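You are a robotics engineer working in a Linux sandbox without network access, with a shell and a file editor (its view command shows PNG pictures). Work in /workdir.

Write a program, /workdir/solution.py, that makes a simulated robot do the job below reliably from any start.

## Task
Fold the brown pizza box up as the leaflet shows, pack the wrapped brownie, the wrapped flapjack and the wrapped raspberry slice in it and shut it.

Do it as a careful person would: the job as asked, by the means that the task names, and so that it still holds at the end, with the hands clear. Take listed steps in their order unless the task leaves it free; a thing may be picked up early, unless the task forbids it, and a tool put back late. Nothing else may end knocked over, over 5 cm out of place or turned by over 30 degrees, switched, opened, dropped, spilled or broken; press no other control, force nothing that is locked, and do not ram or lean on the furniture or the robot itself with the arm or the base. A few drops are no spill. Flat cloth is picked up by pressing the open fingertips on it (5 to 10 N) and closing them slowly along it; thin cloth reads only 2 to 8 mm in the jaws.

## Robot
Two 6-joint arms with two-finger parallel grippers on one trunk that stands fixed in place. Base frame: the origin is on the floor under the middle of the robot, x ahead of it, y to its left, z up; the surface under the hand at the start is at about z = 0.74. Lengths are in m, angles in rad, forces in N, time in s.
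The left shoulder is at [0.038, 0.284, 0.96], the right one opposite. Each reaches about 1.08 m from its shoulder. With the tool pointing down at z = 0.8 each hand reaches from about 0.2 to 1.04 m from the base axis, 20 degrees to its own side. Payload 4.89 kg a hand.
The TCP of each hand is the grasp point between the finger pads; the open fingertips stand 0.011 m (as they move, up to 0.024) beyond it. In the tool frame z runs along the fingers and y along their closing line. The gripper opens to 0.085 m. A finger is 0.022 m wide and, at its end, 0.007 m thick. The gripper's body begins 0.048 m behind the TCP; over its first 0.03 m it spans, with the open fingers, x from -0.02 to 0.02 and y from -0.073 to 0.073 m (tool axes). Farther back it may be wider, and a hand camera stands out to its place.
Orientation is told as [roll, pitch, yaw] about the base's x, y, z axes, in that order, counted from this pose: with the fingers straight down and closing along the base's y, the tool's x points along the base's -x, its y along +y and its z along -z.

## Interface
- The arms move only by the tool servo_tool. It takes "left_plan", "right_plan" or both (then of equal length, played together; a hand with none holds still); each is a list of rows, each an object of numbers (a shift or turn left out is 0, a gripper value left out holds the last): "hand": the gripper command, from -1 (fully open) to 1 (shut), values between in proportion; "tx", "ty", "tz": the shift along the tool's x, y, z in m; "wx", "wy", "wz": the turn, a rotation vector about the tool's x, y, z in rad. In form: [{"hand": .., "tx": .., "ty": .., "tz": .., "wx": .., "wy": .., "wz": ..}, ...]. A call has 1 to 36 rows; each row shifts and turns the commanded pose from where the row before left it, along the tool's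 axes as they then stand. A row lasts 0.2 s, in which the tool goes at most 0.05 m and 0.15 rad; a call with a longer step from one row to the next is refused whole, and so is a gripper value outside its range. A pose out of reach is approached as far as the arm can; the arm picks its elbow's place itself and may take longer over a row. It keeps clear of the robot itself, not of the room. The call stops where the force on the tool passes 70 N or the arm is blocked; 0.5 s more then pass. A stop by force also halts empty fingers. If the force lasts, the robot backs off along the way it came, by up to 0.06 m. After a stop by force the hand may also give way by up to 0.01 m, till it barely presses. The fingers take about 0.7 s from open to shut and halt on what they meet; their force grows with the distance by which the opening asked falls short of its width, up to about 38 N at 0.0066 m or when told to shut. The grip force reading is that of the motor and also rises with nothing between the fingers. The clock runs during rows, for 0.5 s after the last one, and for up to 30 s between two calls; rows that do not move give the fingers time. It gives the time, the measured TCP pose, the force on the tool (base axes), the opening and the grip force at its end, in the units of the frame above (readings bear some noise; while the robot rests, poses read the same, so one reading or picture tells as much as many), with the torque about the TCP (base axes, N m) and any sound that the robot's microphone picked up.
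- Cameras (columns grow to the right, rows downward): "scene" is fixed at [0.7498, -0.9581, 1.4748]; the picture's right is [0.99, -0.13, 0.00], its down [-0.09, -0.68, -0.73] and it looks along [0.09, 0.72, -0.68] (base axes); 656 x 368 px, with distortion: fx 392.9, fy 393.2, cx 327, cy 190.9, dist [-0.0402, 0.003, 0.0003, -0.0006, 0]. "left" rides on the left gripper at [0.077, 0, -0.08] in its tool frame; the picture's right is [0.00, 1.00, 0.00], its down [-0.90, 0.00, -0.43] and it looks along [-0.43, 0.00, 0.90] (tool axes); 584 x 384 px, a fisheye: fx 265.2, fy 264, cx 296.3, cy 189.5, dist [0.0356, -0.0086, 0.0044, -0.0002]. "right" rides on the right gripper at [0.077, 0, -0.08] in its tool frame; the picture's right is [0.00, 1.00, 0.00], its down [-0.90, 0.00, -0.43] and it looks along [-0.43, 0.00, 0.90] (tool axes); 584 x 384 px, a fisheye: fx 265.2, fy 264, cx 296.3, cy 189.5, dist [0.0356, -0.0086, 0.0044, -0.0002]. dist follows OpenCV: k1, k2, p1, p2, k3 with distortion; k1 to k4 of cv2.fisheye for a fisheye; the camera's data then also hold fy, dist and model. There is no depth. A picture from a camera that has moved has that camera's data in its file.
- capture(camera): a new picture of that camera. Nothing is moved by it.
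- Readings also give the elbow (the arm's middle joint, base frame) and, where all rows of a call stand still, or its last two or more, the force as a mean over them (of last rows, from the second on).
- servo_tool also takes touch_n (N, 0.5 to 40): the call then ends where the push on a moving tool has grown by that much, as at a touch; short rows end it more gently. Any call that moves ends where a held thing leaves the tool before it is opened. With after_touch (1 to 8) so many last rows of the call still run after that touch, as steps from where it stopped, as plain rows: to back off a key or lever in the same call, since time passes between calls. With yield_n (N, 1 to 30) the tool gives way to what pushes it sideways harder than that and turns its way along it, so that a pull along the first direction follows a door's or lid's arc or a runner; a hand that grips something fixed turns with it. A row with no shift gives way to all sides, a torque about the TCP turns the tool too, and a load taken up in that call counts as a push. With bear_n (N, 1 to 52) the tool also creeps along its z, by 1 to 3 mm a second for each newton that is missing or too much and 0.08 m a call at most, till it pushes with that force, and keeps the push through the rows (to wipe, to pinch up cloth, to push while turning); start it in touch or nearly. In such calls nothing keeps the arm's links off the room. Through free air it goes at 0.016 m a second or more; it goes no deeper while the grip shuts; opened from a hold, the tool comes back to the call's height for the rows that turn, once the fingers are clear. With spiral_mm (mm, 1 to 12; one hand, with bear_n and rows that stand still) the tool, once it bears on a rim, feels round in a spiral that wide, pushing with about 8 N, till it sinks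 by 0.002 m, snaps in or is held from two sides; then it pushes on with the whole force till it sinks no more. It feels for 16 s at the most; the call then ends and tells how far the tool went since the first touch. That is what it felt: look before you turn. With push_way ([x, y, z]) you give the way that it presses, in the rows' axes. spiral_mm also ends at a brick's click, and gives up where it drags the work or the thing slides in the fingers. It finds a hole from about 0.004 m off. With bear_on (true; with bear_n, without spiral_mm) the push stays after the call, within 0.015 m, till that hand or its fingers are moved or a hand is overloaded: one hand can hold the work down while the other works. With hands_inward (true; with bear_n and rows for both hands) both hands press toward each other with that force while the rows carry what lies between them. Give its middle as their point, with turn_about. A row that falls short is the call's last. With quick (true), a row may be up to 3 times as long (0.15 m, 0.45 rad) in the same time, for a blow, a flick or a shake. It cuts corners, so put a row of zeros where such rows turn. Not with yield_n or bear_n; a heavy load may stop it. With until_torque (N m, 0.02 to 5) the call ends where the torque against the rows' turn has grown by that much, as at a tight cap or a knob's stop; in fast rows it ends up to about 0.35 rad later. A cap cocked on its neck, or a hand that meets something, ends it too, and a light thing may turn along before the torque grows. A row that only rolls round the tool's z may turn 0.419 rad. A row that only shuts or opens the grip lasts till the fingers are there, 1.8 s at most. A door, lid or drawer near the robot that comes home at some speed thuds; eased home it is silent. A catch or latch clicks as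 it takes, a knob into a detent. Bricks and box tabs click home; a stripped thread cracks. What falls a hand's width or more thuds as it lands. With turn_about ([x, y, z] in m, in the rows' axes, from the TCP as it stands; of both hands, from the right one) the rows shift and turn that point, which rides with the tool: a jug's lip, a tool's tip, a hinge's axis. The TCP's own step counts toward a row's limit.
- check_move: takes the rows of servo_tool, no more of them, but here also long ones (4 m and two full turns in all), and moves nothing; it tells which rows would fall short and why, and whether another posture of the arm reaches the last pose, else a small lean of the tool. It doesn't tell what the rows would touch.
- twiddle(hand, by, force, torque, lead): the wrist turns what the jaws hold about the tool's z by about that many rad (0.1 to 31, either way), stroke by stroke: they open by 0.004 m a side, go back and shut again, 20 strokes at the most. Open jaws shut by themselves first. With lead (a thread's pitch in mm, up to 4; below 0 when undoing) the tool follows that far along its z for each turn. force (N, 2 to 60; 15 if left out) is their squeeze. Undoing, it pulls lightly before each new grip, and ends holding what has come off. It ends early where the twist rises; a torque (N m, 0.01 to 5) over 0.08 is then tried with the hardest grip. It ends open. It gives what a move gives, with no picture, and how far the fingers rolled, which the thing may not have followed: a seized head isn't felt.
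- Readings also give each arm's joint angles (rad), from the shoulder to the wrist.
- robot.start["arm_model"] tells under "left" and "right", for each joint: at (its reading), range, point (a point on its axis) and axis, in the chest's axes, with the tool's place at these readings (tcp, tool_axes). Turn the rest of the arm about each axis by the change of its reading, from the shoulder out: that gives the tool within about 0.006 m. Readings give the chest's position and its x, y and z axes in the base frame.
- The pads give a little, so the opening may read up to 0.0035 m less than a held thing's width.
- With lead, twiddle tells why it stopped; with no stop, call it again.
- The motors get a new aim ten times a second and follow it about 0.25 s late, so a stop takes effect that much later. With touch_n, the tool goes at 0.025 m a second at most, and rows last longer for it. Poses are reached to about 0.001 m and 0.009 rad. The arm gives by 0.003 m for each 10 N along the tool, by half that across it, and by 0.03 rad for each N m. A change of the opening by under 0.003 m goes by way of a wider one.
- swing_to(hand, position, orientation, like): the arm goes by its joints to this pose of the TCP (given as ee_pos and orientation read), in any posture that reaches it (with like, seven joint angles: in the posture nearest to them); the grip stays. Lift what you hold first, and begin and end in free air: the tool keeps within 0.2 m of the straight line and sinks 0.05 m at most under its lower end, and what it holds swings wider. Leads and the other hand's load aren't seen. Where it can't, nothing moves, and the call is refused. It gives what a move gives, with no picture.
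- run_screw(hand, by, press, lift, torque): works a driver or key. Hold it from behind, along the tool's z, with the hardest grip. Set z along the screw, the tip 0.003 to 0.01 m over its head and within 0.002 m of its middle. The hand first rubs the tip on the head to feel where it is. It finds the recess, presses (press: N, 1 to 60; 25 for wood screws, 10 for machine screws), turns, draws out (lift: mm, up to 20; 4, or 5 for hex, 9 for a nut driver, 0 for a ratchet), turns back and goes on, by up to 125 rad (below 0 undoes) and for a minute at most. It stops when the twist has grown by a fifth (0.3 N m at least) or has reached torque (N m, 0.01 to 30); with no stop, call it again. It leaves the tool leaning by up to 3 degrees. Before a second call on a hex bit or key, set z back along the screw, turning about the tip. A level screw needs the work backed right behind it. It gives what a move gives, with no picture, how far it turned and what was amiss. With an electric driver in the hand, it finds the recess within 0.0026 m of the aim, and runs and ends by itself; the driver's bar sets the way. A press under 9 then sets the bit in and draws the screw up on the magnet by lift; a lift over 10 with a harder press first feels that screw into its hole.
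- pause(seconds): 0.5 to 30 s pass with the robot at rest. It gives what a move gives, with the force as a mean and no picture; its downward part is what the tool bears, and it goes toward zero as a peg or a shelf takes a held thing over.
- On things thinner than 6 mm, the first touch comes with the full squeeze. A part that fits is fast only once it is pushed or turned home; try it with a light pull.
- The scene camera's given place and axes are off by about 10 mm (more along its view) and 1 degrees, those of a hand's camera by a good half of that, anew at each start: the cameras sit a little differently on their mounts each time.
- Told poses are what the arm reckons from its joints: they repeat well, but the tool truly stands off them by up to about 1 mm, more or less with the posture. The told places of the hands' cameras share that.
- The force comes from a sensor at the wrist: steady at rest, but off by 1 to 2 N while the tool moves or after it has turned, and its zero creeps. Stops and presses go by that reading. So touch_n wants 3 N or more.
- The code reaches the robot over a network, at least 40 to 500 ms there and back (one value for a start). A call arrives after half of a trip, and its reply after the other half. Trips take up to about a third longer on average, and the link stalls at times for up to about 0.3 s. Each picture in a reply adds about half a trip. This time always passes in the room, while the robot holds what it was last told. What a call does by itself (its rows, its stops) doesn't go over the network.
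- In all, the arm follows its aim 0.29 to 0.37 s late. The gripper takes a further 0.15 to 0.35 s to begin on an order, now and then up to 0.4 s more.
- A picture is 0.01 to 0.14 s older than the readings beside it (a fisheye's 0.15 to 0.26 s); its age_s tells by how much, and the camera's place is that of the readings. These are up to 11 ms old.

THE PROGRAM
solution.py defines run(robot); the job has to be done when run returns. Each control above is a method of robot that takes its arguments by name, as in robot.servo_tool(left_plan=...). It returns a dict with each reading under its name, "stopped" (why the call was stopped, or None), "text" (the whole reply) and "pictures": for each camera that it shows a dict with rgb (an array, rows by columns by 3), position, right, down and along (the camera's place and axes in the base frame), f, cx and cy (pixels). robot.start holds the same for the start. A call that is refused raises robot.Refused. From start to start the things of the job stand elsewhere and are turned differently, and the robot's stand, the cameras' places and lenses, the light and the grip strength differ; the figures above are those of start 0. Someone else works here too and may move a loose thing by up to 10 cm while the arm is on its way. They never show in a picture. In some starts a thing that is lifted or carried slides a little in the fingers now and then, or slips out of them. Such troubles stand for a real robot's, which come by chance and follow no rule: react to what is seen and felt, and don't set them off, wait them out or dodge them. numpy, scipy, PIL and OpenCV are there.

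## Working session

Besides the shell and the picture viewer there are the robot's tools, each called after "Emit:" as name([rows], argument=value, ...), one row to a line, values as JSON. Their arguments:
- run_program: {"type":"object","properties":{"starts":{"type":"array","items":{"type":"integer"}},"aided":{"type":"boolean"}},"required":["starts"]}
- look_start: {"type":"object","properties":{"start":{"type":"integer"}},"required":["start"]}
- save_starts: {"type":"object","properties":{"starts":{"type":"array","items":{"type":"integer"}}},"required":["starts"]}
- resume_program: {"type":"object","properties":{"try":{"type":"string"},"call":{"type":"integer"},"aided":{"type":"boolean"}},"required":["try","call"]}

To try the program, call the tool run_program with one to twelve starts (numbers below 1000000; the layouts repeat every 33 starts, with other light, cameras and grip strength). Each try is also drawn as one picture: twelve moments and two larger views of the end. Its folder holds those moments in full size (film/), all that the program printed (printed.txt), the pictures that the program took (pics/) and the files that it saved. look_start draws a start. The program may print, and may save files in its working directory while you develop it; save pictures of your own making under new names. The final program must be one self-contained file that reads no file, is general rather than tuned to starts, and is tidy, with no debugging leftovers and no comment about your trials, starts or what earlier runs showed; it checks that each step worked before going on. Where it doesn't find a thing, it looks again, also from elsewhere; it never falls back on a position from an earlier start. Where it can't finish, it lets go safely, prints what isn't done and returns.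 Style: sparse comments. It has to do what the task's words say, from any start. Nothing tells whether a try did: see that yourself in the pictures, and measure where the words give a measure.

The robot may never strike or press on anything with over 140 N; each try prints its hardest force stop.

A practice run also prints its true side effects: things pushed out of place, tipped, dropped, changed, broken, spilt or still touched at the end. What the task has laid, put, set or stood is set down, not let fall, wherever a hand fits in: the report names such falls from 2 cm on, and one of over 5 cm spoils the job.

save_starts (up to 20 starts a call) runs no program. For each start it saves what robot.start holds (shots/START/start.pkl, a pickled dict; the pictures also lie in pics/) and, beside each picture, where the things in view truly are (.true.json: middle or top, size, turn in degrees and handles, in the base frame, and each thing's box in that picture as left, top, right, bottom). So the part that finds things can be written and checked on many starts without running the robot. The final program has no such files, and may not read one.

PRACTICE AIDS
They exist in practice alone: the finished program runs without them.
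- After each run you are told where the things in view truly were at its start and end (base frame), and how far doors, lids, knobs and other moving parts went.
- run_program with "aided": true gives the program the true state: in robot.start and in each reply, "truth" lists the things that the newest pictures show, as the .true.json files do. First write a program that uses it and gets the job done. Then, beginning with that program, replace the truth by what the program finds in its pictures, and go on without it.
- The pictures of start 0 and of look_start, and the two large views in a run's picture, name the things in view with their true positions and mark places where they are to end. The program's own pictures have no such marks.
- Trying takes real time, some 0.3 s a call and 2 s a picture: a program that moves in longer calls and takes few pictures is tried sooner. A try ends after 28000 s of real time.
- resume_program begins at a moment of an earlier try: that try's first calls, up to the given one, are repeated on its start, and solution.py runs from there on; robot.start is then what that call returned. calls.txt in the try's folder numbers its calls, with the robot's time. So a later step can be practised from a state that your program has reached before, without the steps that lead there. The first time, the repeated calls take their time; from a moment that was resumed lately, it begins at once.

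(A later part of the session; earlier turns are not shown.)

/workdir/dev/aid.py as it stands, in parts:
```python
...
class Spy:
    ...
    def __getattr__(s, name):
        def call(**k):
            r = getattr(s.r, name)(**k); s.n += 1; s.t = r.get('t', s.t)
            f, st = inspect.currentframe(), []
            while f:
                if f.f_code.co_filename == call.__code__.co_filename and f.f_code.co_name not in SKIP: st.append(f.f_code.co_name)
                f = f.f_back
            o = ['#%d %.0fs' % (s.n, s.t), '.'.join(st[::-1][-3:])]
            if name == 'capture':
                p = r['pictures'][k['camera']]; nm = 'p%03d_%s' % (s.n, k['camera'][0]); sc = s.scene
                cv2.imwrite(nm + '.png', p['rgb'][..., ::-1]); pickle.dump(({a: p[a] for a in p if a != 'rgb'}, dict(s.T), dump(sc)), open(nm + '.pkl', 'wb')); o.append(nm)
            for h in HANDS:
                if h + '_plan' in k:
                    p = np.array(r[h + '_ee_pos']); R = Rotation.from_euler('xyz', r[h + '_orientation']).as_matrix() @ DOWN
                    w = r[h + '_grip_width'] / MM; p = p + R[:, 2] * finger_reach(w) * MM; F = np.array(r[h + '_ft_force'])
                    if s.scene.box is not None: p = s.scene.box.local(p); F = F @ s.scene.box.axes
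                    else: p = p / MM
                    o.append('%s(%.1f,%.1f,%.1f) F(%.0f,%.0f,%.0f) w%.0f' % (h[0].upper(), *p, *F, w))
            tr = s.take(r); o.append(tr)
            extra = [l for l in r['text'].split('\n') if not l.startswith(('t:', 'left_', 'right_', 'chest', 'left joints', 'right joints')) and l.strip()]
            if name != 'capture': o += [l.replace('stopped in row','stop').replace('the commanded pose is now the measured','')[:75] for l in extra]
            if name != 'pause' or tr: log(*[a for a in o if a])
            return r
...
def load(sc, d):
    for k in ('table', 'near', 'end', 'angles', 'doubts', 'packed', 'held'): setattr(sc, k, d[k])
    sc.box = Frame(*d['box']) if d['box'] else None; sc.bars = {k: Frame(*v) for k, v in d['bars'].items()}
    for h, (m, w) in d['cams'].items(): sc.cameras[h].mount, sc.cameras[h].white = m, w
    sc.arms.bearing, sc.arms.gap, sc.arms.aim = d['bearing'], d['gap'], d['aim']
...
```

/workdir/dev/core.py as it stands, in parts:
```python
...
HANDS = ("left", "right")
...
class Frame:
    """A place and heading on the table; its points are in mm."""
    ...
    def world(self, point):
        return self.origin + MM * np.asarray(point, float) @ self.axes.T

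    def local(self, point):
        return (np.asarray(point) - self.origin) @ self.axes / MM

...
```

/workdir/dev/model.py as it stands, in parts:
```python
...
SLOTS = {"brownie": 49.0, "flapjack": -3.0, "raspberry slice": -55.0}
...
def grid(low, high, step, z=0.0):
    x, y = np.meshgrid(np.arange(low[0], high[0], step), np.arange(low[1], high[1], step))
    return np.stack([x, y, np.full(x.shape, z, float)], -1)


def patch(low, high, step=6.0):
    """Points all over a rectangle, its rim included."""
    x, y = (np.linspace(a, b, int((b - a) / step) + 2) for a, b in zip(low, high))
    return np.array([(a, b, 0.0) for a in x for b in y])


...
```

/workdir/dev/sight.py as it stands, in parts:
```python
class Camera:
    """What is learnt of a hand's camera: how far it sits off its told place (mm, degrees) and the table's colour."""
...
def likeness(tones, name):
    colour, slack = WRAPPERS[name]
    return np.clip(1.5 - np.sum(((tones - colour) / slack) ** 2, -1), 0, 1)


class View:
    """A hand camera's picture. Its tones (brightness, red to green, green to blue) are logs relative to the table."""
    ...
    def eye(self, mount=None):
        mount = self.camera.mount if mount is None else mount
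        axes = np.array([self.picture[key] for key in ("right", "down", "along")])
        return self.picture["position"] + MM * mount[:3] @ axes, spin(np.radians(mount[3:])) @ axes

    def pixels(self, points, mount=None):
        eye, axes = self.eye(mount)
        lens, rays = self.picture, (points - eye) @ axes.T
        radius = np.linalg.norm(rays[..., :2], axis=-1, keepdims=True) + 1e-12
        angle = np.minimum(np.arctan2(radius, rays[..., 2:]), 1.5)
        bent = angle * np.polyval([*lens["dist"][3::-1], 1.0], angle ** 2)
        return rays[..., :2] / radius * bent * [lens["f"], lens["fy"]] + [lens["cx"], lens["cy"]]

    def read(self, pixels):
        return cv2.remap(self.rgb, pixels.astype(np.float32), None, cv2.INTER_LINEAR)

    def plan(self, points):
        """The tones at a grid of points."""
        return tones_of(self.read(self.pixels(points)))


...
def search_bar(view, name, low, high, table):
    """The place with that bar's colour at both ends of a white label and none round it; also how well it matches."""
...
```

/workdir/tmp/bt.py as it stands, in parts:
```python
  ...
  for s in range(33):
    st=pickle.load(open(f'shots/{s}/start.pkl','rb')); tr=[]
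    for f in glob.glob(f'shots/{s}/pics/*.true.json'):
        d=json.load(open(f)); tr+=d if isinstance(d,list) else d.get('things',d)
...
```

Emit:
run_program(starts=[22,3], aided=true)

```text
start 22: the program ran to its end; ended at 1244 s after 726 calls; force stops 0; side effects: none; picture: runs/037_start22/film.png
truly, at the start (base frame, m): brown pizza box middle [0.745, -0.111, 0.741], turned -179.0 degrees; wrapped brownie middle [0.742, 0.171, 0.751], turned -93.0 degrees; brown pizza box inside top [0.745, -0.113, 0.743], turned -179.0 degrees; wrapped flapjack middle [0.827, 0.169, 0.751], turned 63.0 degrees; wrapped raspberry slice middle [0.949, -0.035, 0.751], turned -70.0 degrees; brown pizza box right back ear middle [0.631, -0.236, 0.741], turned to 0.0 degrees (shut 90.0, open 0.0); brown pizza box back wall middle [0.748, -0.233, 0.741], turned to -0.0 degrees (shut 90.0, open 0.0); brown pizza box right lid wing middle [0.644, -0.356, 0.741], turned to 0.0 degrees (shut 90.0, open 0.0); brown pizza box right side middle [0.628, -0.114, 0.741], turned to 0.0 degrees (shut 90.0, open 0.0); brown pizza box inner wall middle [0.741, 0.068, 0.741], turned to 0.0 degrees (shut 90.0, open 0.0); brown pizza box lid middle [0.751, -0.35, 0.741], turned to 0.0 degrees (shut 90.0, open 0.0); brown pizza box right front ear middle [0.625, 0.009, 0.741], turned to -0.0 degrees (shut 90.0, open 0.0); brown pizza box wall top middle [0.742, 0.04, 0.741], turned to -0.0 degrees (shut 90.0, open 0.0); brown pizza box front wall middle [0.742, 0.011, 0.741], turned to -0.0 degrees (shut 90.0, open 0.0); brown pizza box left back ear middle [0.865, -0.23, 0.741], turned to 0.0 degrees (shut 90.0, open 0.0); brown pizza box left lid wing middle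 [0.858, -0.351, 0.741], turned to 0.0 degrees (shut 90.0, open 0.0)
truly, at the end (base frame, m): brown pizza box middle [0.743, -0.004, 0.741], turned -179.0 degrees; wrapped brownie middle [0.742, 0.044, 0.754], turned -179.0 degrees; brown pizza box inside top [0.743, -0.006, 0.743], turned -179.0 degrees; wrapped flapjack middle [0.712, 0.361, 0.751], turned -90.0 degrees; wrapped raspberry slice middle [0.793, 0.362, 0.751], turned -90.0 degrees; brown pizza box lid flap middle [0.751, -0.348, 0.758], turned to 52.9 degrees (shut 90.0, open 0.0); brown pizza box right lid wing middle [0.663, -0.249, 0.762], turned to 93.5 degrees (shut 90.0, open 0.0); brown pizza box lid middle [0.749, -0.243, 0.741], turned to 0.0 degrees (shut 90.0, open 0.0); brown pizza box left lid wing middle [0.835, -0.245, 0.762], turned to 91.1 degrees (shut 90.0, open 0.0); brown pizza box right back ear middle [0.682, -0.098, 0.767], turned to 92.5 degrees (shut 90.0, open 0.0); brown pizza box wall top middle [0.741, 0.089, 0.793], turned to 88.4 degrees (shut 90.0, open 0.0); brown pizza box back wall middle [0.746, -0.127, 0.741], turned to -0.0 degrees (shut 90.0, open 0.0); brown pizza box front wall middle [0.741, 0.093, 0.767], turned to 89.4 degrees (shut 90.0, open 0.0); brown pizza box inner wall middle [0.741, 0.085, 0.768], turned to 90.8 degrees (shut 90.0, open 0.0); brown pizza box left back ear middle [0.809, -0.096, 0.767], turned to 89.8 degrees (shut 90.0, open 0.0)
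truly, parts that move: brown pizza box right back ear turns from 90 (shut) to 0 (open) degrees: 0 at the start, -17.9 to 157.7 on the way, 92.5 at the end; brown pizza box back wall turns from 90 (shut) to 0 (open) degrees: -0 at the start, -0.6 to 0.4 on the way, -0 at the end; brown pizza box right lid wing turns from 90 (shut) to 0 (open) degrees: 0 at the start, 0 to 156.6 on the way, 93.5 at the end; brown pizza box right side turns from 90 (shut) to 0 (open) degrees: 0 at the start, 0 to 142.6 on the way, 89.1 at the end; brown pizza box inner wall turns from 90 (shut) to 0 (open) degrees: 0 at the start, 0 to 130 on the way, 90.8 at the end; brown pizza box lid turns from 90 (shut) to 0 (open) degrees: 0 at the start, -0.4 to 0.2 on the way, 0 at the end; brown pizza box right front ear turns from 90 (shut) to 0 (open) degrees: -0 at the start, -18 to 156.1 on the way, 89.6 at the end; brown pizza box wall top turns from 90 (shut) to 0 (open) degrees: -0 at the start, -0 to 90.1 on the way, 88.4 at the end
Could not pack the brownie yet: the brownie is not seen in the tray.
Could not pack the brownie yet: the brownie could not be picked up.
Could not pack the brownie yet: the brownie could not be picked up.
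Could not pack the brownie yet: the brownie could not be picked up.
Could not pack the brownie yet: the brownie could not be picked up.
Not done: pack the brownie, pack the flapjack, pack the raspberry slice, raise the lid, bend the lid over, shut the lid.

start 3: the program ran to its end; ended at 2181 s after 1401 calls; force stops 0; side effects: none; picture: runs/037_start3/film.png
truly, at the start (base frame, m): brown pizza box middle [0.788, -0.129, 0.741], turned -170.0 degrees; wrapped brownie middle [0.745, 0.137, 0.751], turned -151.0 degrees; brown pizza box inside top [0.789, -0.131, 0.743], turned -170.0 degrees; wrapped flapjack middle [1.062, 0.126, 0.751], turned -90.0 degrees; wrapped raspberry slice middle [0.949, 0.093, 0.751], turned 160.0 degrees; brown pizza box right side middle [0.673, -0.149, 0.741], turned to 0.0 degrees (shut 90.0, open 0.0); brown pizza box right back ear middle [0.693, -0.269, 0.741], turned to 0.0 degrees (shut 90.0, open 0.0); brown pizza box right front ear middle [0.652, -0.028, 0.741], turned to -0.0 degrees (shut 90.0, open 0.0); brown pizza box back wall middle [0.809, -0.25, 0.741], turned to -0.0 degrees (shut 90.0, open 0.0); brown pizza box right lid wing middle [0.723, -0.386, 0.741], turned to 0.0 degrees (shut 90.0, open 0.0); brown pizza box front wall middle [0.768, -0.009, 0.741], turned to -0.0 degrees (shut 90.0, open 0.0); brown pizza box lid middle [0.828, -0.365, 0.741], turned to 0.0 degrees (shut 90.0, open 0.0); brown pizza box wall top middle [0.763, 0.02, 0.741], turned to -0.0 degrees (shut 90.0, open 0.0); brown pizza box inner wall middle [0.758, 0.048, 0.741], turned to 0.0 degrees (shut 90.0, open 0.0); brown pizza box left side middle [0.904, -0.11, 0.741], turned to 0.0 degrees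 (shut 90.0, open 0.0); brown pizza box left back ear middle [0.924, -0.23, 0.741], turned to 0.0 degrees (shut 90.0, open 0.0)
truly, at the end (base frame, m): brown pizza box middle [0.739, -0.003, 0.742], turned -178.0 degrees; wrapped brownie middle [0.74, 0.046, 0.754], turned 2.0 degrees; brown pizza box inside top [0.739, -0.005, 0.743], turned -178.0 degrees; wrapped flapjack middle [1.062, 0.126, 0.751], turned -90.0 degrees; wrapped raspberry slice middle [0.949, 0.093, 0.751], turned 160.0 degrees; brown pizza box lid flap middle [0.749, -0.347, 0.758], turned to 51.6 degrees (shut 90.0, open 0.0); brown pizza box right lid wing middle [0.66, -0.248, 0.762], turned to 93.6 degrees (shut 90.0, open 0.0); brown pizza box lid middle [0.746, -0.242, 0.741], turned to 0.0 degrees (shut 90.0, open 0.0); brown pizza box left lid wing middle [0.832, -0.243, 0.762], turned to 91.3 degrees (shut 90.0, open 0.0); brown pizza box right back ear middle [0.678, -0.097, 0.767], turned to 91.5 degrees (shut 90.0, open 0.0); brown pizza box wall top middle [0.736, 0.09, 0.793], turned to 88.9 degrees (shut 90.0, open 0.0); brown pizza box back wall middle [0.742, -0.125, 0.742], turned to -0.0 degrees (shut 90.0, open 0.0); brown pizza box front wall middle [0.736, 0.094, 0.767], turned to 89.4 degrees (shut 90.0, open 0.0); brown pizza box inner wall middle [0.736, 0.087, 0.768], turned to 90.3 degrees (shut 90.0, open 0.0); brown pizza box left back ear middle [0.805, -0.094, 0.767], turned to 90.5 degrees (shut 90.0, open 0.0)
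truly, parts that move: brown pizza box right side turns from 90 (shut) to 0 (open) degrees: 0 at the start, 0 to 144.1 on the way, 89.1 at the end; brown pizza box right back ear turns from 90 (shut) to 0 (open) degrees: 0 at the start, -22.1 to 156 on the way, 91.5 at the end; brown pizza box right front ear turns from 90 (shut) to 0 (open) degrees: -0 at the start, -22.2 to 154.3 on the way, 89.6 at the end; brown pizza box back wall turns from 90 (shut) to 0 (open) degrees: -0 at the start, -1.1 to 0.4 on the way, -0 at the end; brown pizza box right lid wing turns from 90 (shut) to 0 (open) degrees: 0 at the start, 0 to 156.9 on the way, 93.6 at the end; brown pizza box front wall turns from 90 (shut) to 0 (open) degrees: -0 at the start, -0.1 to 90.5 on the way, 89.4 at the end; brown pizza box lid turns from 90 (shut) to 0 (open) degrees: 0 at the start, -0.4 to 0.2 on the way, 0 at the end; brown pizza box wall top turns from 90 (shut) to 0 (open) degrees: -0 at the start, -0 to 90.8 on the way, 88.9 at the end
Could not fold the sides up yet: the box could not be moved into place.
Could not fold the sides up yet: the box could not be moved into place.
Could not fold the sides up yet: the box could not be moved into place.
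Could not fold the sides up yet: the box could not be moved into place.
Could not fold the sides up yet: the box could not be moved into place.
Could not pack the brownie yet: the brownie is not seen in the tray.
Could not pack the brownie yet: the brownie could not be picked up.
Could not pack the brownie yet: the brownie could not be picked up.
Could not pack the brownie yet: the brownie could not be picked up.
Could not pack the brownie yet: the brownie could not be picked up.
Not done: pack the brownie, pack the flapjack, pack the raspberry slice, raise the lid, bend the lid over, shut the lid.
```

```bash
cd /workdir; grep -E "^==|^!!|^   " runs/037_start22/log.txt | cut -c1-170 | head -150
```

```text
== step 0 find the blank () call 0 real 0
   fit n2 (744.4,-110.1)1.4 q1.00 s4.26 err [-0.6  0.9] 0.4
   fit n8 (744.6,-110.7)0.9 q0.98 s0.07 err [-0.4  0.3] -0.1
   fit n1 (744.5,-110.4)1.0 q1.00 s0.16 err [-0.5  0.6] -0.0
   fit n1 (744.6,-111.2)0.9 q0.98 s0.14 err [-0.4 -0.2] -0.1
   table 0.7407 0.5820000000000001 0.4480000000000002 [array([ 0. ,  3.7,  1. ,  0.3,  0.4, -0.1]), array([ 2.6, -1.3, -1.1, -0.3, -0.3, -0.7])]
== step 1 find the bars (['brownie', 'flapjack', 'raspberry slice'],) call 34 real 59
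   bar flap [826.4 168.5] 62 err [-0.6 -0.5] -0.6
   bar rasp [943.2 -36.7] 111 err [-5.8 -1.7] 0.9
   bar brow [743.4 171.1] 86 err [1.4 0.1] -0.7
== step 2 fold the sides up (-1,) call 37 real 66
   bar brow [744.1 172.1] 86 err [2.1 1.1] -1.3
   bar flap [828.6 169. ] 62 err [ 1.6 -0. ] -0.9
   bar flap [829.  169.8] 62 err [2.  0.8] -0.9
   bar flap [901.1 166.3] 60 err [-1.9  0.3] -0.7
   bar flap [904.9 167.5] 60 err [1.9 1.5] -0.7
   fit n2 (743.8,-110.7)0.8 q0.98 s0.21 err [-1.2  0.3] -0.2
   fit n2 (742.4,-81.1)0.2 q1.00 s0.13 err [-0.6 -0.1] -0.8
   bar rasp [901.  238.7] 110 err [-0.  -0.3] -0.1
   bar rasp [903.  238.6] 110 err [ 2.  -0.4] -0.2
   fit n2 (743.7,-80.2)-0.0 q0.97 s0.19 err [0.7 0.8] -1.0
   fit n2 (742.2,-81.1)0.2 q0.84 s0.20 err [-0.8 -0.1] -0.8
   fit n1 (747.2,-80.4)0.5 q0.99 s0.27 err [-0.8  1.6] -0.5
   angle ('side', -1) 87.0 true 84.8
== step 3 fold the sides up (1,) call 147 real 281
   fit n2 (747.9,-80.8)0.4 q0.93 s0.23 err [0.9 1.2] -0.6
   fit n2 (746.2,-79.3)0.6 q0.79 s0.32 err [-1.8  2.7] -0.4
   fit n1 (746.2,-80.9)0.4 q1.00 s0.84 err [-1.8  1.1] -0.6
   angle ('side', 1) 84.0 true 83.8
== step 4 turn the ears in (-1, -1) call 173 real 345
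   fit n1 (746.8,-81.1)0.5 q0.99 s0.36 err [-1.2  0.9] -0.5
   angle ('ear', -1, -1) 75.0 true 93.1
== step 5 turn the ears in (1, -1) call 183 real 379
   fit n1 (748.3,-80.9)0.3 q0.99 s0.41 err [-0.7  1.1] -0.7
   angle ('ear', 1, -1) 75.0 true 90.4
== step 6 turn the ears in (-1, 1) call 192 real 415
   fit n2 (748.1,-81.6)0.3 q0.76 s0.20 err [-0.9  0.4] -0.7
   fit n2 (735.6,-77.4)1.1 q0.82 s0.19 err [-4.4  0.6] 0.1
   fit n2 (739.1,-78.0)0.3 q0.88 s0.15 err [-0.9  0. ] -0.7
   fit n1 (740.9,-77.9)0.5 q0.95 s0.17 err [-0.1  0.1] -0.5
   angle ('ear', -1, 1) 75.0 true 92.4
== step 7 turn the ears in (1, 1) call 232 real 506
   fit n1 (741.4,-78.3)0.5 q0.91 s0.17 err [-0.6 -0.3] -0.5
   angle ('ear', 1, 1) 75.0 true 91.4
== step 8 fold the front wall up () call 242 real 542
   fit n2 (741.7,-77.4)0.2 q0.86 s0.20 err [-0.3  0.6] -0.8
   fit n1 (741.5,-78.4)0.6 q0.96 s1.09 err [-1.5  0.6] -0.4
   angle front 45.0 true 43.6
== step 9 lock the inner wall () call 263 real 599
   fit n2 (743.9,-76.4)0.5 q0.94 s0.16 err [-0.1  0.6] -0.5
== step 10 fold the wings up (-1,) call 297 real 667
   fit n2 (742.5,-76.3)0.6 q0.97 s0.17 err [-1.5  0.7] -0.4
   fit n2 (739.0,-15.5)1.4 q0.99 s0.13 err [-1.   0.5] -0.6
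   fit n2 (738.6,-15.5)1.4 q0.97 s0.17 err [-1.4  0.5] -0.6
   fit n2 (738.1,-4.7)1.0 q0.99 s0.13 err [-0.9  0.3] 0.0
   fit n2 (741.7,-4.1)0.9 q0.84 s0.37 err [2.7 0.9] -0.1
   fit n2 (739.7,-4.4)0.9 q0.85 s0.24 err [0.7 1.6] -0.1
   fit n1 (741.6,-4.2)1.3 q0.93 s0.32 err [0.6 1.8] -0.7
   angle ('wing', -1) 96.0 true 93.5
== step 11 fold the wings up (1,) call 361 real 777
   fit n2 (743.1,-4.2)1.2 q0.87 s0.35 err [2.1 1.8] -0.8
   fit n2 (742.4,-3.6)1.0 q0.81 s0.30 err [1.4 2.4] -1.0
   fit n1 (743.5,-4.8)0.9 q0.95 s0.31 err [1.5 2.2] -0.1
   angle ('wing', 1) 93.0 true 91.1
== step 12 fold the flap up () call 387 real 829
   fit n2 (744.0,-4.9)0.9 q0.92 s0.35 err [2.  1.1] -0.1
   fit n2 (743.0,-4.2)1.1 q0.99 s0.26 err [1.  2.8] 0.1
   fit n1 (744.3,-6.7)0.8 q0.97 s0.75 err [1.3 0.3] -0.2
   angle flap 57.0 true 52.9
== step 13 pack the brownie ('brownie',) call 415 real 884
   bar brow [634.7 361.4] 90 err [2.7 0.4] -1.2
   bar flap [714.4 360.5] 93 err [ 2.4 -0.5] 2.8
   bar rasp [790.2 360.4] 90 err [-2.8 -1.6] -0.4
   fit n2 (743.5,-5.2)0.9 q0.91 s0.23 err [0.5 0.8] -0.1
!! Could not pack the brownie yet: the brownie is not seen in the tray.
   fit n2 (741.8,-3.4)1.1 q0.99 s0.17 err [-1.2  0.6] 0.1
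   bar flap [714.  360.5] 90 err [ 2.  -0.5] 0.4
   bar rasp [793.  360.7] 89 err [-0.  -1.3] -0.7
   bar brow [742.4  46.7] 2 err [0.4 2.7] 1.3
   bar brow [742.4  47.5] 3 err [0.4 3.5] 1.5
   bar brow [742.4  47.3] 2 err [0.4 3.3] 1.4
   bar brow [742.6  47.8] 2 err [0.6 3.8] 1.4
   bar brow [741.9  46.6] 3 err [-0.1  2.6] 2.2
   bar brow [742.4  47.8] 2 err [0.4 3.8] 1.2
   bar brow [741.8  46.5] 3 err [-0.2  2.5] 2.4
   bar brow [742.7  47.3] 2 err [0.7 3.3] 1.3
   bar brow [742.6  47.4] 3 err [0.6 3.4] 1.5
!! Could not pack the brownie yet: the brownie could not be picked up.
   fit n2 (741.9,-3.3)1.1 q0.98 s0.17 err [-1.1  0.7] 0.1
   bar flap [714.3 360.9] 90 err [ 2.3 -0.1] 0.1
   bar rasp [793.2 360.9] 89 err [ 0.2 -1.1] -0.8
   bar brow [742.   47.5] 3 err [0.  3.5] 1.9
   bar brow [742.5  46.7] 2 err [0.5 2.7] 1.3
   bar brow [742.5  47.1] 2 err [0.5 3.1] 1.5
   bar brow [742.1  46.5] 3 err [0.1 2.5] 1.5
   bar brow [742.3  46.3] 2 err [0.3 2.3] 1.5
   bar brow [742.7  46.6] 2 err [0.7 2.6] 1.2
   bar brow [742.6  46.4] 3 err [0.6 2.4] 1.6
   bar brow [743.   46.8] 2 err [1.  2.8] 1.1
   bar brow [742.2  46.3] 3 err [0.2 2.3] 1.6
!! Could not pack the brownie yet: the brownie could not be picked up.
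   fit n2 (741.7,-3.6)1.1 q0.99 s0.17 err [-1.3  0.4] 0.1
   bar flap [713.8 360.6] 90 err [ 1.8 -0.4] 0.1
   bar rasp [793.  360.5] 89 err [ 0.  -1.5] -0.6
   bar brow [742.4  46.3] 3 err [0.4 2.3] 1.8
   bar brow [741.9  46.3] 3 err [-0.1  2.3] 2.2
   bar brow [741.9  46.8] 3 err [-0.1  2.8] 2.1
   bar brow [742.8  47.3] 2 err [0.8 3.3] 0.8
   bar brow [742.6  47.3] 2 err [0.6 3.3] 1.4
   bar brow [743.1  47. ] 2 err [1.1 3. ] 0.6
   bar brow [742.7  47. ] 2 err [0.7 3. ] 1.3
   bar brow [742.3  46.8] 3 err [0.3 2.8] 1.6
   bar brow [742.1  45.8] 3 err [0.1 1.8] 2.1
!! Could not pack the brownie yet: the brownie could not be picked up.
   fit n2 (741.8,-3.4)1.1 q0.99 s0.17 err [-1.2  0.6] 0.1
   bar flap [714.2 360.8] 91 err [ 2.2 -0.2] 0.5
   bar rasp [793.1 360.9] 89 err [ 0.1 -1.1] -0.6
   bar brow [741.8  46.5] 3 err [-0.2  2.5] 2.1
   bar brow [742.4  47.4] 2 err [0.4 3.4] 1.5
   bar brow [742.2  46.9] 3 err [0.2 2.9] 2.2
   bar brow [743.   47.1] 2 err [1.  3.1] 1.1
   bar brow [742.3  47.4] 3 err [0.3 3.4] 1.6
   bar brow [742.8  47.6] 2 err [0.8 3.6] 0.9
   bar brow [742.6  46.3] 2 err [0.6 2.3] 1.2
   bar brow [742.4  46.4] 3 err [0.4 2.4] 1.6
   bar brow [742.   47.3] 3 err [0.  3.3] 2.1
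!! Could not pack the brownie yet: the brownie could not be picked up.
!! Not done: pack the brownie, pack the flapjack, pack the raspberry slice, raise the lid, bend the lid over, shut the lid.
```

```bash
cd /workdir; awk '/== step 2/,/!!/' runs/037_start3/log.txt | cut -c1-170 | head -75
```

```text
== step 2 fold the sides up (-1,) call 36 real 69
#37 69s clear.pick.travel L(2.5,268.9,85.3) F(0,0,-1) w63
#39 70s clear.pick.look p039_l
   bar brow [746.1 136. ] 30 err [ 1.1 -1. ] 1.3
#40 73s clear.pick.travel L(0.4,268.3,33.8) F(1,0,-1) w63
#41 74s clear.pick.travel L(1.1,269.2,33.8) F(1,-0,-2) w63
#42 76s clear.pick.lower L(1.1,269.0,8.4) F(-1,-1,0) w63
#43 78s clear.pick.grip L(1.2,269.0,4.4) F(-0,-1,-0) w40 brow=(746,137,751)-150/t0
#44 83s put_aside.carry.travel L(-35.4,451.9,46.8) F(-1,-1,4) w40 brow=(680,312,794)90/t1
#45 84s put_aside.carry.travel L(-35.5,451.7,45.6) F(-1,-1,3) w40 brow=(680,312,792)89/t1
#46 87s put_aside.set_down.lower L(-35.2,451.2,4.1) F(-0,-1,3) w40 brow=(681,311,751)89/t0
#47 89s put_aside.set_down.grip L(-35.3,451.0,5.9) F(0,-0,0) w55 brow=(680,311,751)89/t0
#48 90s set_down.rise.shift L(-35.7,451.5,88.9) F(0,-0,0) w55
#49 91s put_aside.set_down.settle L(-35.5,451.4,89.4) F(0,-0,0) w55
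#50 95s overlook.go.travel L(-34.4,319.3,278.9) F(-0,0,-3) w85
#51 96s overlook.go.travel L(-35.2,319.8,278.6) F(0,0,-2) w85
#53 98s arrange.overlook.look p053_l
#54 101s arrange.slide.travel R(0.3,-29.7,71.0) F(-1,0,0) w85
#55 102s arrange.slide.travel R(-0.4,-30.5,69.9) F(-1,1,0) w85
#57 103s slide.check.look p057_r
#58 103s slide.check.look p058_l
   fit n2 (788.7,-129.7)9.4 q0.94 s0.23 err [ 0.7 -0.7] -0.6
#59 108s arrange.slide.lower R(-0.1,-30.0,2.4) F(-2,-0,6) w85
#60 111s arrange.slide.bear R(-45.9,30.8,-1.0) F(2,-7,19) w88 box=(741,-78,741)6/t0
#61 113s slide.rise.shift R(-48.6,32.8,89.2) F(0,-1,0) w85
#62 114s slide.rise.settle R(-48.6,33.0,89.1) F(0,-1,0) w85
#63 117s overlook.go.travel R(-33.3,-205.7,279.1) F(1,-1,-0) w85
#64 118s overlook.go.travel R(-34.2,-204.8,279.0) F(0,-2,-1) w85
#66 119s find_box.overlook.look p066_r
#67 121s overlook.go.travel L(-33.7,255.4,279.2) F(-1,-0,-3) w85
#69 122s find_box.overlook.look p069_l
   fit n2 (741.8,-78.1)5.6 q0.90 s0.16 err [ 0.8 -0.1] -0.4
#70 124s overlook.go.travel L(-15.3,261.2,279.2) F(-1,0,-3) w85
#72 125s arrange.overlook.look p072_l
#73 128s arrange.slide.travel R(-1.0,-29.6,69.0) F(1,-1,-1) w85
#74 129s arrange.slide.travel R(0.5,-30.3,70.5) F(-0,-1,-0) w85
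#76 130s slide.check.look p076_r
#77 130s slide.check.look p077_l
   fit n2 (741.7,-78.3)5.5 q0.85 s0.19 err [ 0.7 -0.3] -0.5
#78 135s arrange.slide.lower R(1.1,-30.0,2.5) F(-1,0,5) w85
#79 138s arrange.slide.bear R(-4.0,-26.5,1.3) F(7,-3,20) w86 box=(738,-76,741)5/t0
#80 140s slide.rise.shift R(-7.8,-26.1,88.3) F(1,1,0) w85 box=(737,-76,741)5/t0
#81 141s slide.rise.settle R(-7.7,-26.1,88.2) F(1,1,-0) w85
#82 143s overlook.go.travel R(-33.8,-205.4,278.2) F(1,0,0) w85
#83 144s overlook.go.travel R(-33.6,-204.9,279.0) F(1,0,0) w85
#85 146s find_box.overlook.look p085_r
#86 147s overlook.go.travel L(-33.9,255.3,279.3) F(0,-1,-3) w85
#88 148s find_box.overlook.look p088_l
   fit n2 (737.9,-75.9)4.5 q0.84 s0.16 err [0.9 0.1] -0.5
#89 150s overlook.go.travel L(-16.8,258.3,279.3) F(0,-1,-3) w85
#91 152s arrange.overlook.look p091_l
#92 154s arrange.slide.travel R(-0.1,-28.8,70.7) F(1,0,0) w85
#93 155s arrange.slide.travel R(0.4,-30.4,69.5) F(1,-0,1) w85
#95 157s slide.check.look p095_r
#96 157s slide.check.look p096_l
   fit n2 (737.9,-76.1)4.6 q0.79 s0.22 err [ 0.9 -0.1] -0.4
#97 162s arrange.slide.lower R(0.5,-30.4,2.5) F(-0,1,1) w85 box=(738,-76,741)5/t0 stop 15 (right hand): the force on the tool changed by as much as was asked
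#98 165s arrange.slide.bear R(-1.1,-29.1,1.5) F(6,-1,19) w86
#99 166s slide.rise.shift R(-4.5,-29.8,87.5) F(-0,-0,-1) w85 box=(737,-76,741)5/t0
#100 168s slide.rise.settle R(-4.4,-29.6,87.4) F(-0,0,-1) w85
#101 170s overlook.go.travel R(-34.5,-204.9,278.9) F(-1,1,-1) w85
#103 171s find_box.overlook.look p103_r
#104 173s overlook.go.travel L(-33.8,255.4,279.3) F(-1,-0,-3) w85
#106 174s find_box.overlook.look p106_l
   fit n2 (737.7,-75.9)4.4 q0.83 s0.16 err [0.7 0.1] -0.6
#107 176s overlook.go.travel L(-16.5,258.4,279.3) F(-0,0,-3) w85
#109 177s arrange.overlook.look p109_l
#110 180s arrange.slide.travel R(-0.1,-29.5,71.1) F(-1,0,-1) w85
#111 181s arrange.slide.travel R(-0.0,-29.3,69.7) F(-1,-0,-0) w85
#113 182s slide.check.look p113_r
#114 182s slide.check.look p114_l
   fit n2 (737.7,-76.1)4.6 q0.78 s0.20 err [ 0.7 -0.1] -0.4
#115 187s arrange.slide.lower R(0.1,-29.9,2.2) F(-2,-1,7) w86
#116 190s arrange.slide.bear R(-0.8,-28.9,1.5) F(5,-1,19) w86
#117 192s slide.rise.shift R(-4.2,-28.9,88.5) F(1,-1,-1) w85
```

```bash
cd /workdir; awk '/== step 6/,/== step 7/' runs/037_start22/log.txt | cut -c1-170 | head -42; awk '/== step 13/,/could not be picked/' runs/037_start22/log.txt | cut -c1-170 | head -64
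```

```text
== step 6 turn the ears in (-1, 1) call 192 real 415
#193 395s travel.rise.shift L(-10.8,49.4,135.2) F(0,-1,0) w85
#194 396s travel.rise.settle L(-10.6,49.3,135.2) F(-0,-1,0) w85
#195 400s overlook.go.travel L(-45.0,259.7,280.0) F(-0,3,0) w85
#196 401s overlook.go.travel L(-45.2,261.7,279.3) F(-0,2,1) w85
#198 403s arrange.overlook.look p198_l
#199 408s arrange.slide.travel R(0.6,-30.0,70.2) F(1,0,-0) w85
#201 409s slide.check.look p201_r
#202 409s slide.check.look p202_l
   fit n2 (748.1,-81.6)0.3 q0.76 s0.20 err [-0.9  0.4] -0.7
#203 413s arrange.slide.lower R(0.3,-30.8,2.0) F(-2,0,6) w86
#204 417s arrange.slide.bear R(-8.3,-25.8,1.1) F(5,-4,18) w87 box=(740,-78,741)1/t0 FW=1
#205 418s slide.rise.shift R(-9.7,-25.6,14.8) F(0,-0,0) w85 stop 3 (right hand): the held thing left the tool;  one
#206 419s slide.rise.shift R(-10.9,-25.1,99.3) F(-0,0,-0) w85
#207 420s slide.rise.settle R(-10.9,-25.0,99.3) F(-0,-0,-0) w85
#208 423s overlook.go.travel R(-34.5,-205.1,279.5) F(-0,0,0) w85
#210 424s find_box.overlook.look p210_r
#211 426s overlook.go.travel L(-33.2,255.6,279.0) F(-0,2,0) w85
#213 427s find_box.overlook.look p213_l
   fit n2 (735.6,-77.4)1.1 q0.82 s0.19 err [-4.4  0.6] 0.1
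#214 431s ear.watch.travel L(0.1,165.4,189.7) F(-0,-1,-1) w85
#215 435s ear.hold.travel R(0.1,-48.0,69.2) F(0,6,-2) w85
#217 436s hold.check.look p217_l
#218 436s hold.check.look p218_r
   fit n2 (739.1,-78.0)0.3 q0.88 s0.15 err [-0.9  0. ] -0.7
#219 438s ear.hold R(-0.0,-48.4,69.2) F(-0,7,-2) w85
#220 441s ear.hold.lower R(-0.1,-47.5,6.9) F(0,-1,0) w85
#221 443s ear.hold.bear R(0.8,-47.5,5.0) F(-11,-1,44) w86
#222 448s ear.travel L(-124.4,132.6,66.0) F(-0,3,0) w0 FW=0
#223 449s ear.travel L(-123.6,131.0,64.5) F(-0,3,0) w0 box=(741,-78,741)1/t0
#224 452s ear.lower L(-124.0,130.5,9.0) F(-0,0,0) w0
#225 458s ear L(-64.1,62.9,8.0) F(-1,-1,-1) w0 RFE=156
#227 467s ear L(-59.6,115.2,8.1) F(-1,-1,-0) w0 RFE=92
#228 468s ear.rise.shift L(-59.3,114.9,70.3) F(-1,-1,-1) w0
#229 472s confirm.watch.travel L(-0.4,164.7,187.7) F(-0,-4,-2) w85
#230 473s confirm.watch.travel L(0.6,164.8,190.1) F(-0,-4,-2) w85
#232 474s confirm.check.look p232_l
   fit n1 (740.9,-77.9)0.5 q0.95 s0.17 err [-0.1  0.1] -0.5
   angle ('ear', -1, 1) 75.0 true 92.4
== step 7 turn the ears in (1, 1) call 232 real 506
== step 13 pack the brownie ('brownie',) call 415 real 884
#416 824s pack.watch.travel R(0.5,-199.3,189.5) F(3,4,-3) w85
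#417 825s pack.watch.travel R(-0.0,-200.6,190.6) F(3,5,-3) w85
#418 826s travel.rise.shift L(-0.2,-186.4,73.4) F(-1,0,-0) w85 box=(743,-6,742)1/t0
#419 828s travel.rise.settle L(0.1,-186.7,73.4) F(-0,0,0) w85
#420 831s pack.pick.travel L(-108.8,367.9,82.8) F(-1,-1,-1) w63
#421 832s pack.pick.travel L(-107.2,368.3,84.9) F(-1,-1,-2) w63
#423 834s pack.pick.look p423_l
   bar brow [634.7 361.4] 90 err [2.7 0.4] -1.2
   bar flap [714.4 360.5] 93 err [ 2.4 -0.5] 2.8
   bar rasp [790.2 360.4] 90 err [-2.8 -1.6] -0.4
#424 836s pack.pick.travel L(-104.5,369.0,62.0) F(-1,-1,-2) w63
#425 839s pack.pick.lower L(-103.8,369.2,8.2) F(0,1,0) w63
#426 841s pack.pick.grip L(-103.9,369.3,4.0) F(0,-0,0) w40 brow=(635,361,751)90/t0
#427 845s pack.carry.travel L(1.5,49.5,81.8) F(-1,3,0) w40 brow=(745,43,829)-179/t1
#428 846s pack.carry.travel L(-0.0,48.3,81.7) F(-0,3,0) w40 brow=(744,42,829)-179/t1
#429 848s check.look.wait brow=(744,42,828)-179/t1
#430 848s pack.check.look p430_l
#431 848s pack.check.look p431_r
   fit n2 (743.5,-5.2)0.9 q0.91 s0.23 err [0.5 0.8] -0.1
#432 850s pack.carry.travel L(0.4,48.3,81.3) F(-0,3,0) w40 brow=(743,43,828)-179/t1
#433 851s pack.carry.travel L(-0.4,48.9,81.0) F(-0,3,0) w40 brow=(742,44,828)-179/t1
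#434 855s pack.set_down.lower L(-0.9,48.3,11.9) F(-0,-1,1) w40 brow=(742,44,759)-179/t1 stop 15 (left hand): the force on the tool changed by as much as was asked;
#435 857s pack.set_down.grip L(-0.9,48.5,12.9) F(0,0,0) w47 box=(743,-4,741)1/t0 brow=(742,44,754)-179/t0 RBE=92
#436 858s set_down.rise.shift L(-1.1,48.9,88.6) F(0,-0,-0) w47
#437 859s pack.set_down.settle L(-1.1,48.8,88.4) F(-0,-0,-0) w47
#438 861s pack.travel L(0.4,49.1,130.0) F(-0,-0,0) w85
#440 862s pack.look p440_l
!! Could not pack the brownie yet: the brownie is not seen in the tray.
#441 864s let_go.rise.shift L(-0.1,49.3,188.2) F(0,0,-0) w85
#442 865s let_go.settle L(-0.1,49.3,188.5) F(-0,0,0) w85
#443 867s let_go.settle R(1.2,-201.9,190.7) F(2,5,-3) w85
#444 871s overlook.go.travel R(-47.2,-274.5,278.9) F(0,-0,-0) w85
#446 872s find_box.overlook.look p446_r
#447 875s overlook.go.travel L(-39.5,186.0,279.3) F(1,0,0) w85
#449 876s find_box.overlook.look p449_l
   fit n2 (741.8,-3.4)1.1 q0.99 s0.17 err [-1.2  0.6] 0.1
#450 878s overlook.go.travel L(-36.9,184.2,279.1) F(1,0,1) w85
#452 879s find_bars.overlook.look p452_l
   bar flap [714.  360.5] 90 err [ 2.  -0.5] 0.4
   bar rasp [793.  360.7] 89 err [-0.  -1.3] -0.7
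   bar brow [742.4  46.7] 2 err [0.4 2.7] 1.3
#453 883s clear.pick.travel L(1.3,50.5,85.3) F(0,0,0) w50
#455 884s clear.pick.look p455_l
#456 887s overlook.go.travel L(-36.9,184.1,279.8) F(1,0,1) w85
#457 888s overlook.go.travel L(-37.0,184.1,278.6) F(1,0,1) w85
#459 890s find_bars.overlook.look p459_l
   bar brow [742.4  47.5] 3 err [0.4 3.5] 1.5
#460 893s clear.pick.travel L(1.5,51.5,84.4) F(0,0,1) w50
#461 894s clear.pick.travel L(1.2,50.8,85.0) F(0,1,0) w50
#463 895s clear.pick.look p463_l
#464 898s overlook.go.travel L(-37.0,183.7,278.9) F(0,0,0) w85
#466 899s find_bars.overlook.look p466_l
   bar brow [742.4  47.3] 2 err [0.4 3.3] 1.4
#467 902s clear.pick.travel L(1.6,50.0,84.7) F(-0,0,0) w50
#468 903s clear.pick.travel L(2.1,51.2,84.7) F(-0,0,0) w50
#470 904s clear.pick.look p470_l
#471 907s overlook.go.travel L(-37.3,184.4,278.8) F(1,0,1) w85
#473 908s find_bars.overlook.look p473_l
   bar brow [742.6  47.8] 2 err [0.6 3.8] 1.4
#474 912s clear.pick.travel L(2.3,51.9,84.4) F(-0,0,0) w50
#475 913s clear.pick.travel L(1.6,51.2,85.9) F(-0,-0,-0) w50
#477 914s clear.pick.look p477_l
#478 917s overlook.go.travel L(-37.1,184.5,279.4) F(0,-0,0) w85
```

```bash
cd /workdir; cat > tmp/ld.py <<'E'
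import sys,glob,pickle,time
for f in ('core','model','sight'): exec(open(f'/workdir/dev/{f}.py').read())
np.set_printoptions(precision=2,suppress=True,linewidth=200)
def ld(path):
    p,T,d=pickle.load(open(path+'.pkl','rb')); p['rgb']=cv2.imread(path+'.png')[...,::-1]
    c=Camera(); c.mount,c.white=d['cams']['left' if path[-1]=='l' else 'right']
    return View(p,c,d['table']),T,d
E
cat > tmp/a.py <<'E'
exec(open('tmp/ld.py').read())
outs=[]
for f in ('037_start22/p440_l','037_start22/p455_l','037_start22/p430_l'):
    v,T,d=ld('runs/'+f); B=Frame(*d['box']); X=B.world(grid((-146,-96),(146,96),0.5,22))
    t=v.plan(X); print(search_bar(v,'brownie',B.origin[:2]-.12,B.origin[:2]+.12,0.74)[0], t[290,292],t[290,220],t[290,365],t[150,292])
    outs.append(np.hstack([v.picture['rgb'][...,::-1],np.uint8(255*np.dstack([likeness(t,'label'),likeness(t,'brownie'),0*t[...,0]]))]))
cv2.imwrite('tmp/m.png',np.vstack(outs))
E
python3 tmp/a.py
```

```text
0.25817913 [-0.18  0.04  0.05] [-1.83  0.6   0.53] [-0.77  0.18  0.08] [-0.43  0.19  0.27]
0.31553668 [-0.02  0.02  0.04] [-1.64  0.57  0.47] [-0.98  0.21  0.08] [-0.5   0.19  0.28]
0.3478101 [-2.42  0.81  0.74] [-1.42  0.4   0.27] [-0.21  0.04  0.02] [-0.48  0.18  0.28]
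```

View /workdir/tmp/m.png

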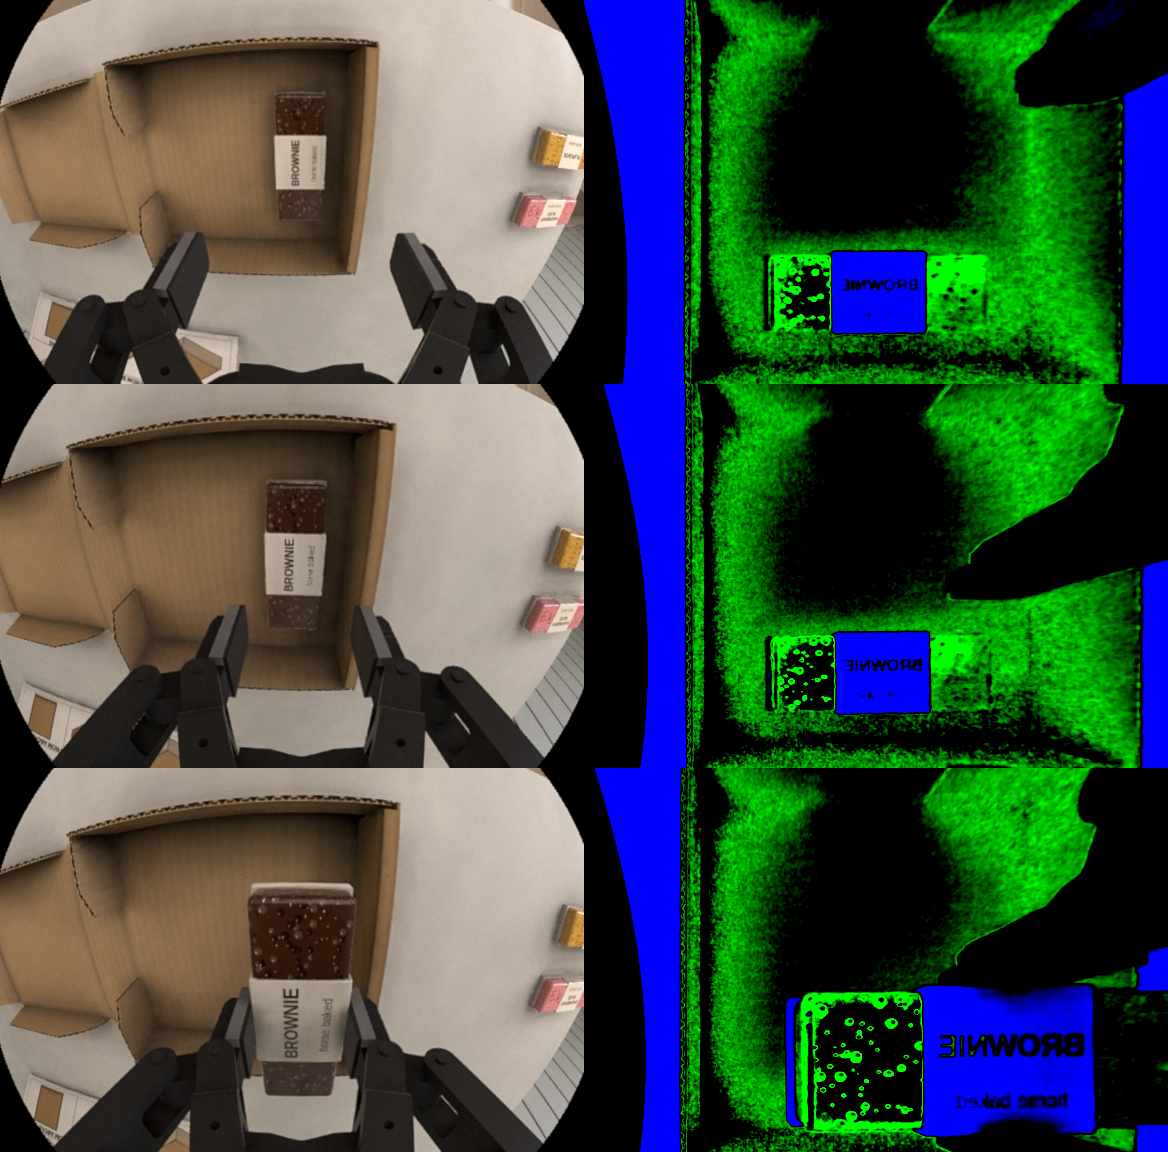

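```bash
cd /workdir; cat > tmp/a.py <<'E'
exec(open('tmp/ld.py').read())
import json
S={n:[] for n in list(SLOTS)+['label','card']}
def feats(t): return np.stack([t[...,0],t[...,1]+t[...,2],t[...,1]-t[...,2]],-1)
def add(v,T,tag):
    for n in SLOTS:
        t=T.get('wrapped '+n)
        if not t or t['centre'][2]>0.76: continue
        F=Frame(*t['centre'][:2],t['yaw'],t['centre'][2]-0.011); e=F.local(v.eye()[0])
        if np.hypot(*e[:2])>1.3*e[2]: continue
        px=v.pixels(F.world(patch((-56,-20),(56,20),20)+[0,0,22]))
        if px[:,1].max()>215 and (px[:,0].min()<215 or px[:,0].max()>380) or px.min()<5 or px[:,0].max()>560 or px[:,0].min()<30 or px[:,1].max()>340: continue
        for k,lo,hi in ((n,33,43),(n,-43,-33),('label',-12,12)):
            S[k].append(np.median(feats(v.plan(F.world(grid((lo,-8),(hi,9),2,22)))).reshape(-1,3),0))
    t=T.get('brown pizza box')
    if t:
        F=Frame(*t['centre'][:2],t['yaw'],0.74); X=F.world(grid((-85,-20),(85,80),10,3)); px=v.pixels(X)
        f=feats(v.plan(X))[(px[...,1]<200)&(px[...,1]>5)&(abs(px[...,0]-292)<250)]; S['card']+=list(f[::5])
for f in sorted(glob.glob('runs/037*/p*.pkl'))[::2]:
    v,T,d=ld(f[:-4]); add(v,T,f)
for s in range(33):
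    st=pickle.load(open(f'shots/{s}/start.pkl','rb')); T={}
    for f in glob.glob(f'shots/{s}/pics/*.true.json'):
        d=json.load(open(f)); T.update({t['name']:t for t in (d if isinstance(d,list) else d.get('things',d))})
    for h in HANDS: add(View(st['pictures'][h],Camera(),0.74),T,s)
for k,v in S.items(): print(k,len(v)); print(np.percentile(v,[1,5,20,50,80,95,99],axis=0).T)
E
python3 tmp/a.py
```

```text
brownie 382
[[-1.72 -1.56 -1.27 -1.19 -1.11 -0.97 -0.42]
 [ 0.09  0.32  0.49  0.53  0.6   0.8   1.13]
 [ 0.03  0.06  0.12  0.14  0.15  0.16  0.17]]
flapjack 288
[[-0.41 -0.37 -0.36 -0.34 -0.25 -0.13 -0.12]
 [ 0.83  0.91  0.92  0.93  1.04  1.1   1.11]
 [-0.6  -0.59 -0.53 -0.45 -0.44 -0.43 -0.36]]
raspberry slice 264
[[-0.26 -0.22 -0.21 -0.2  -0.1   0.01  0.02]
 [ 0.31  0.36  0.37  0.37  0.38  0.39  0.41]
 [ 0.43  0.47  0.48  0.48  0.49  0.49  0.52]]
label 467
[[-0.07 -0.05  0.01  0.05  0.18  0.29  0.3 ]
 [ 0.04  0.04  0.05  0.06  0.06  0.08  0.08]
 [-0.02 -0.01 -0.01 -0.01 -0.   -0.    0.  ]]
card 6934
[[-1.05 -0.81 -0.52 -0.32 -0.25 -0.21 -0.14]
 [ 0.17  0.4   0.42  0.43  0.46  0.48  0.52]
 [-0.13 -0.12 -0.11 -0.1  -0.09 -0.07 -0.01]]
```

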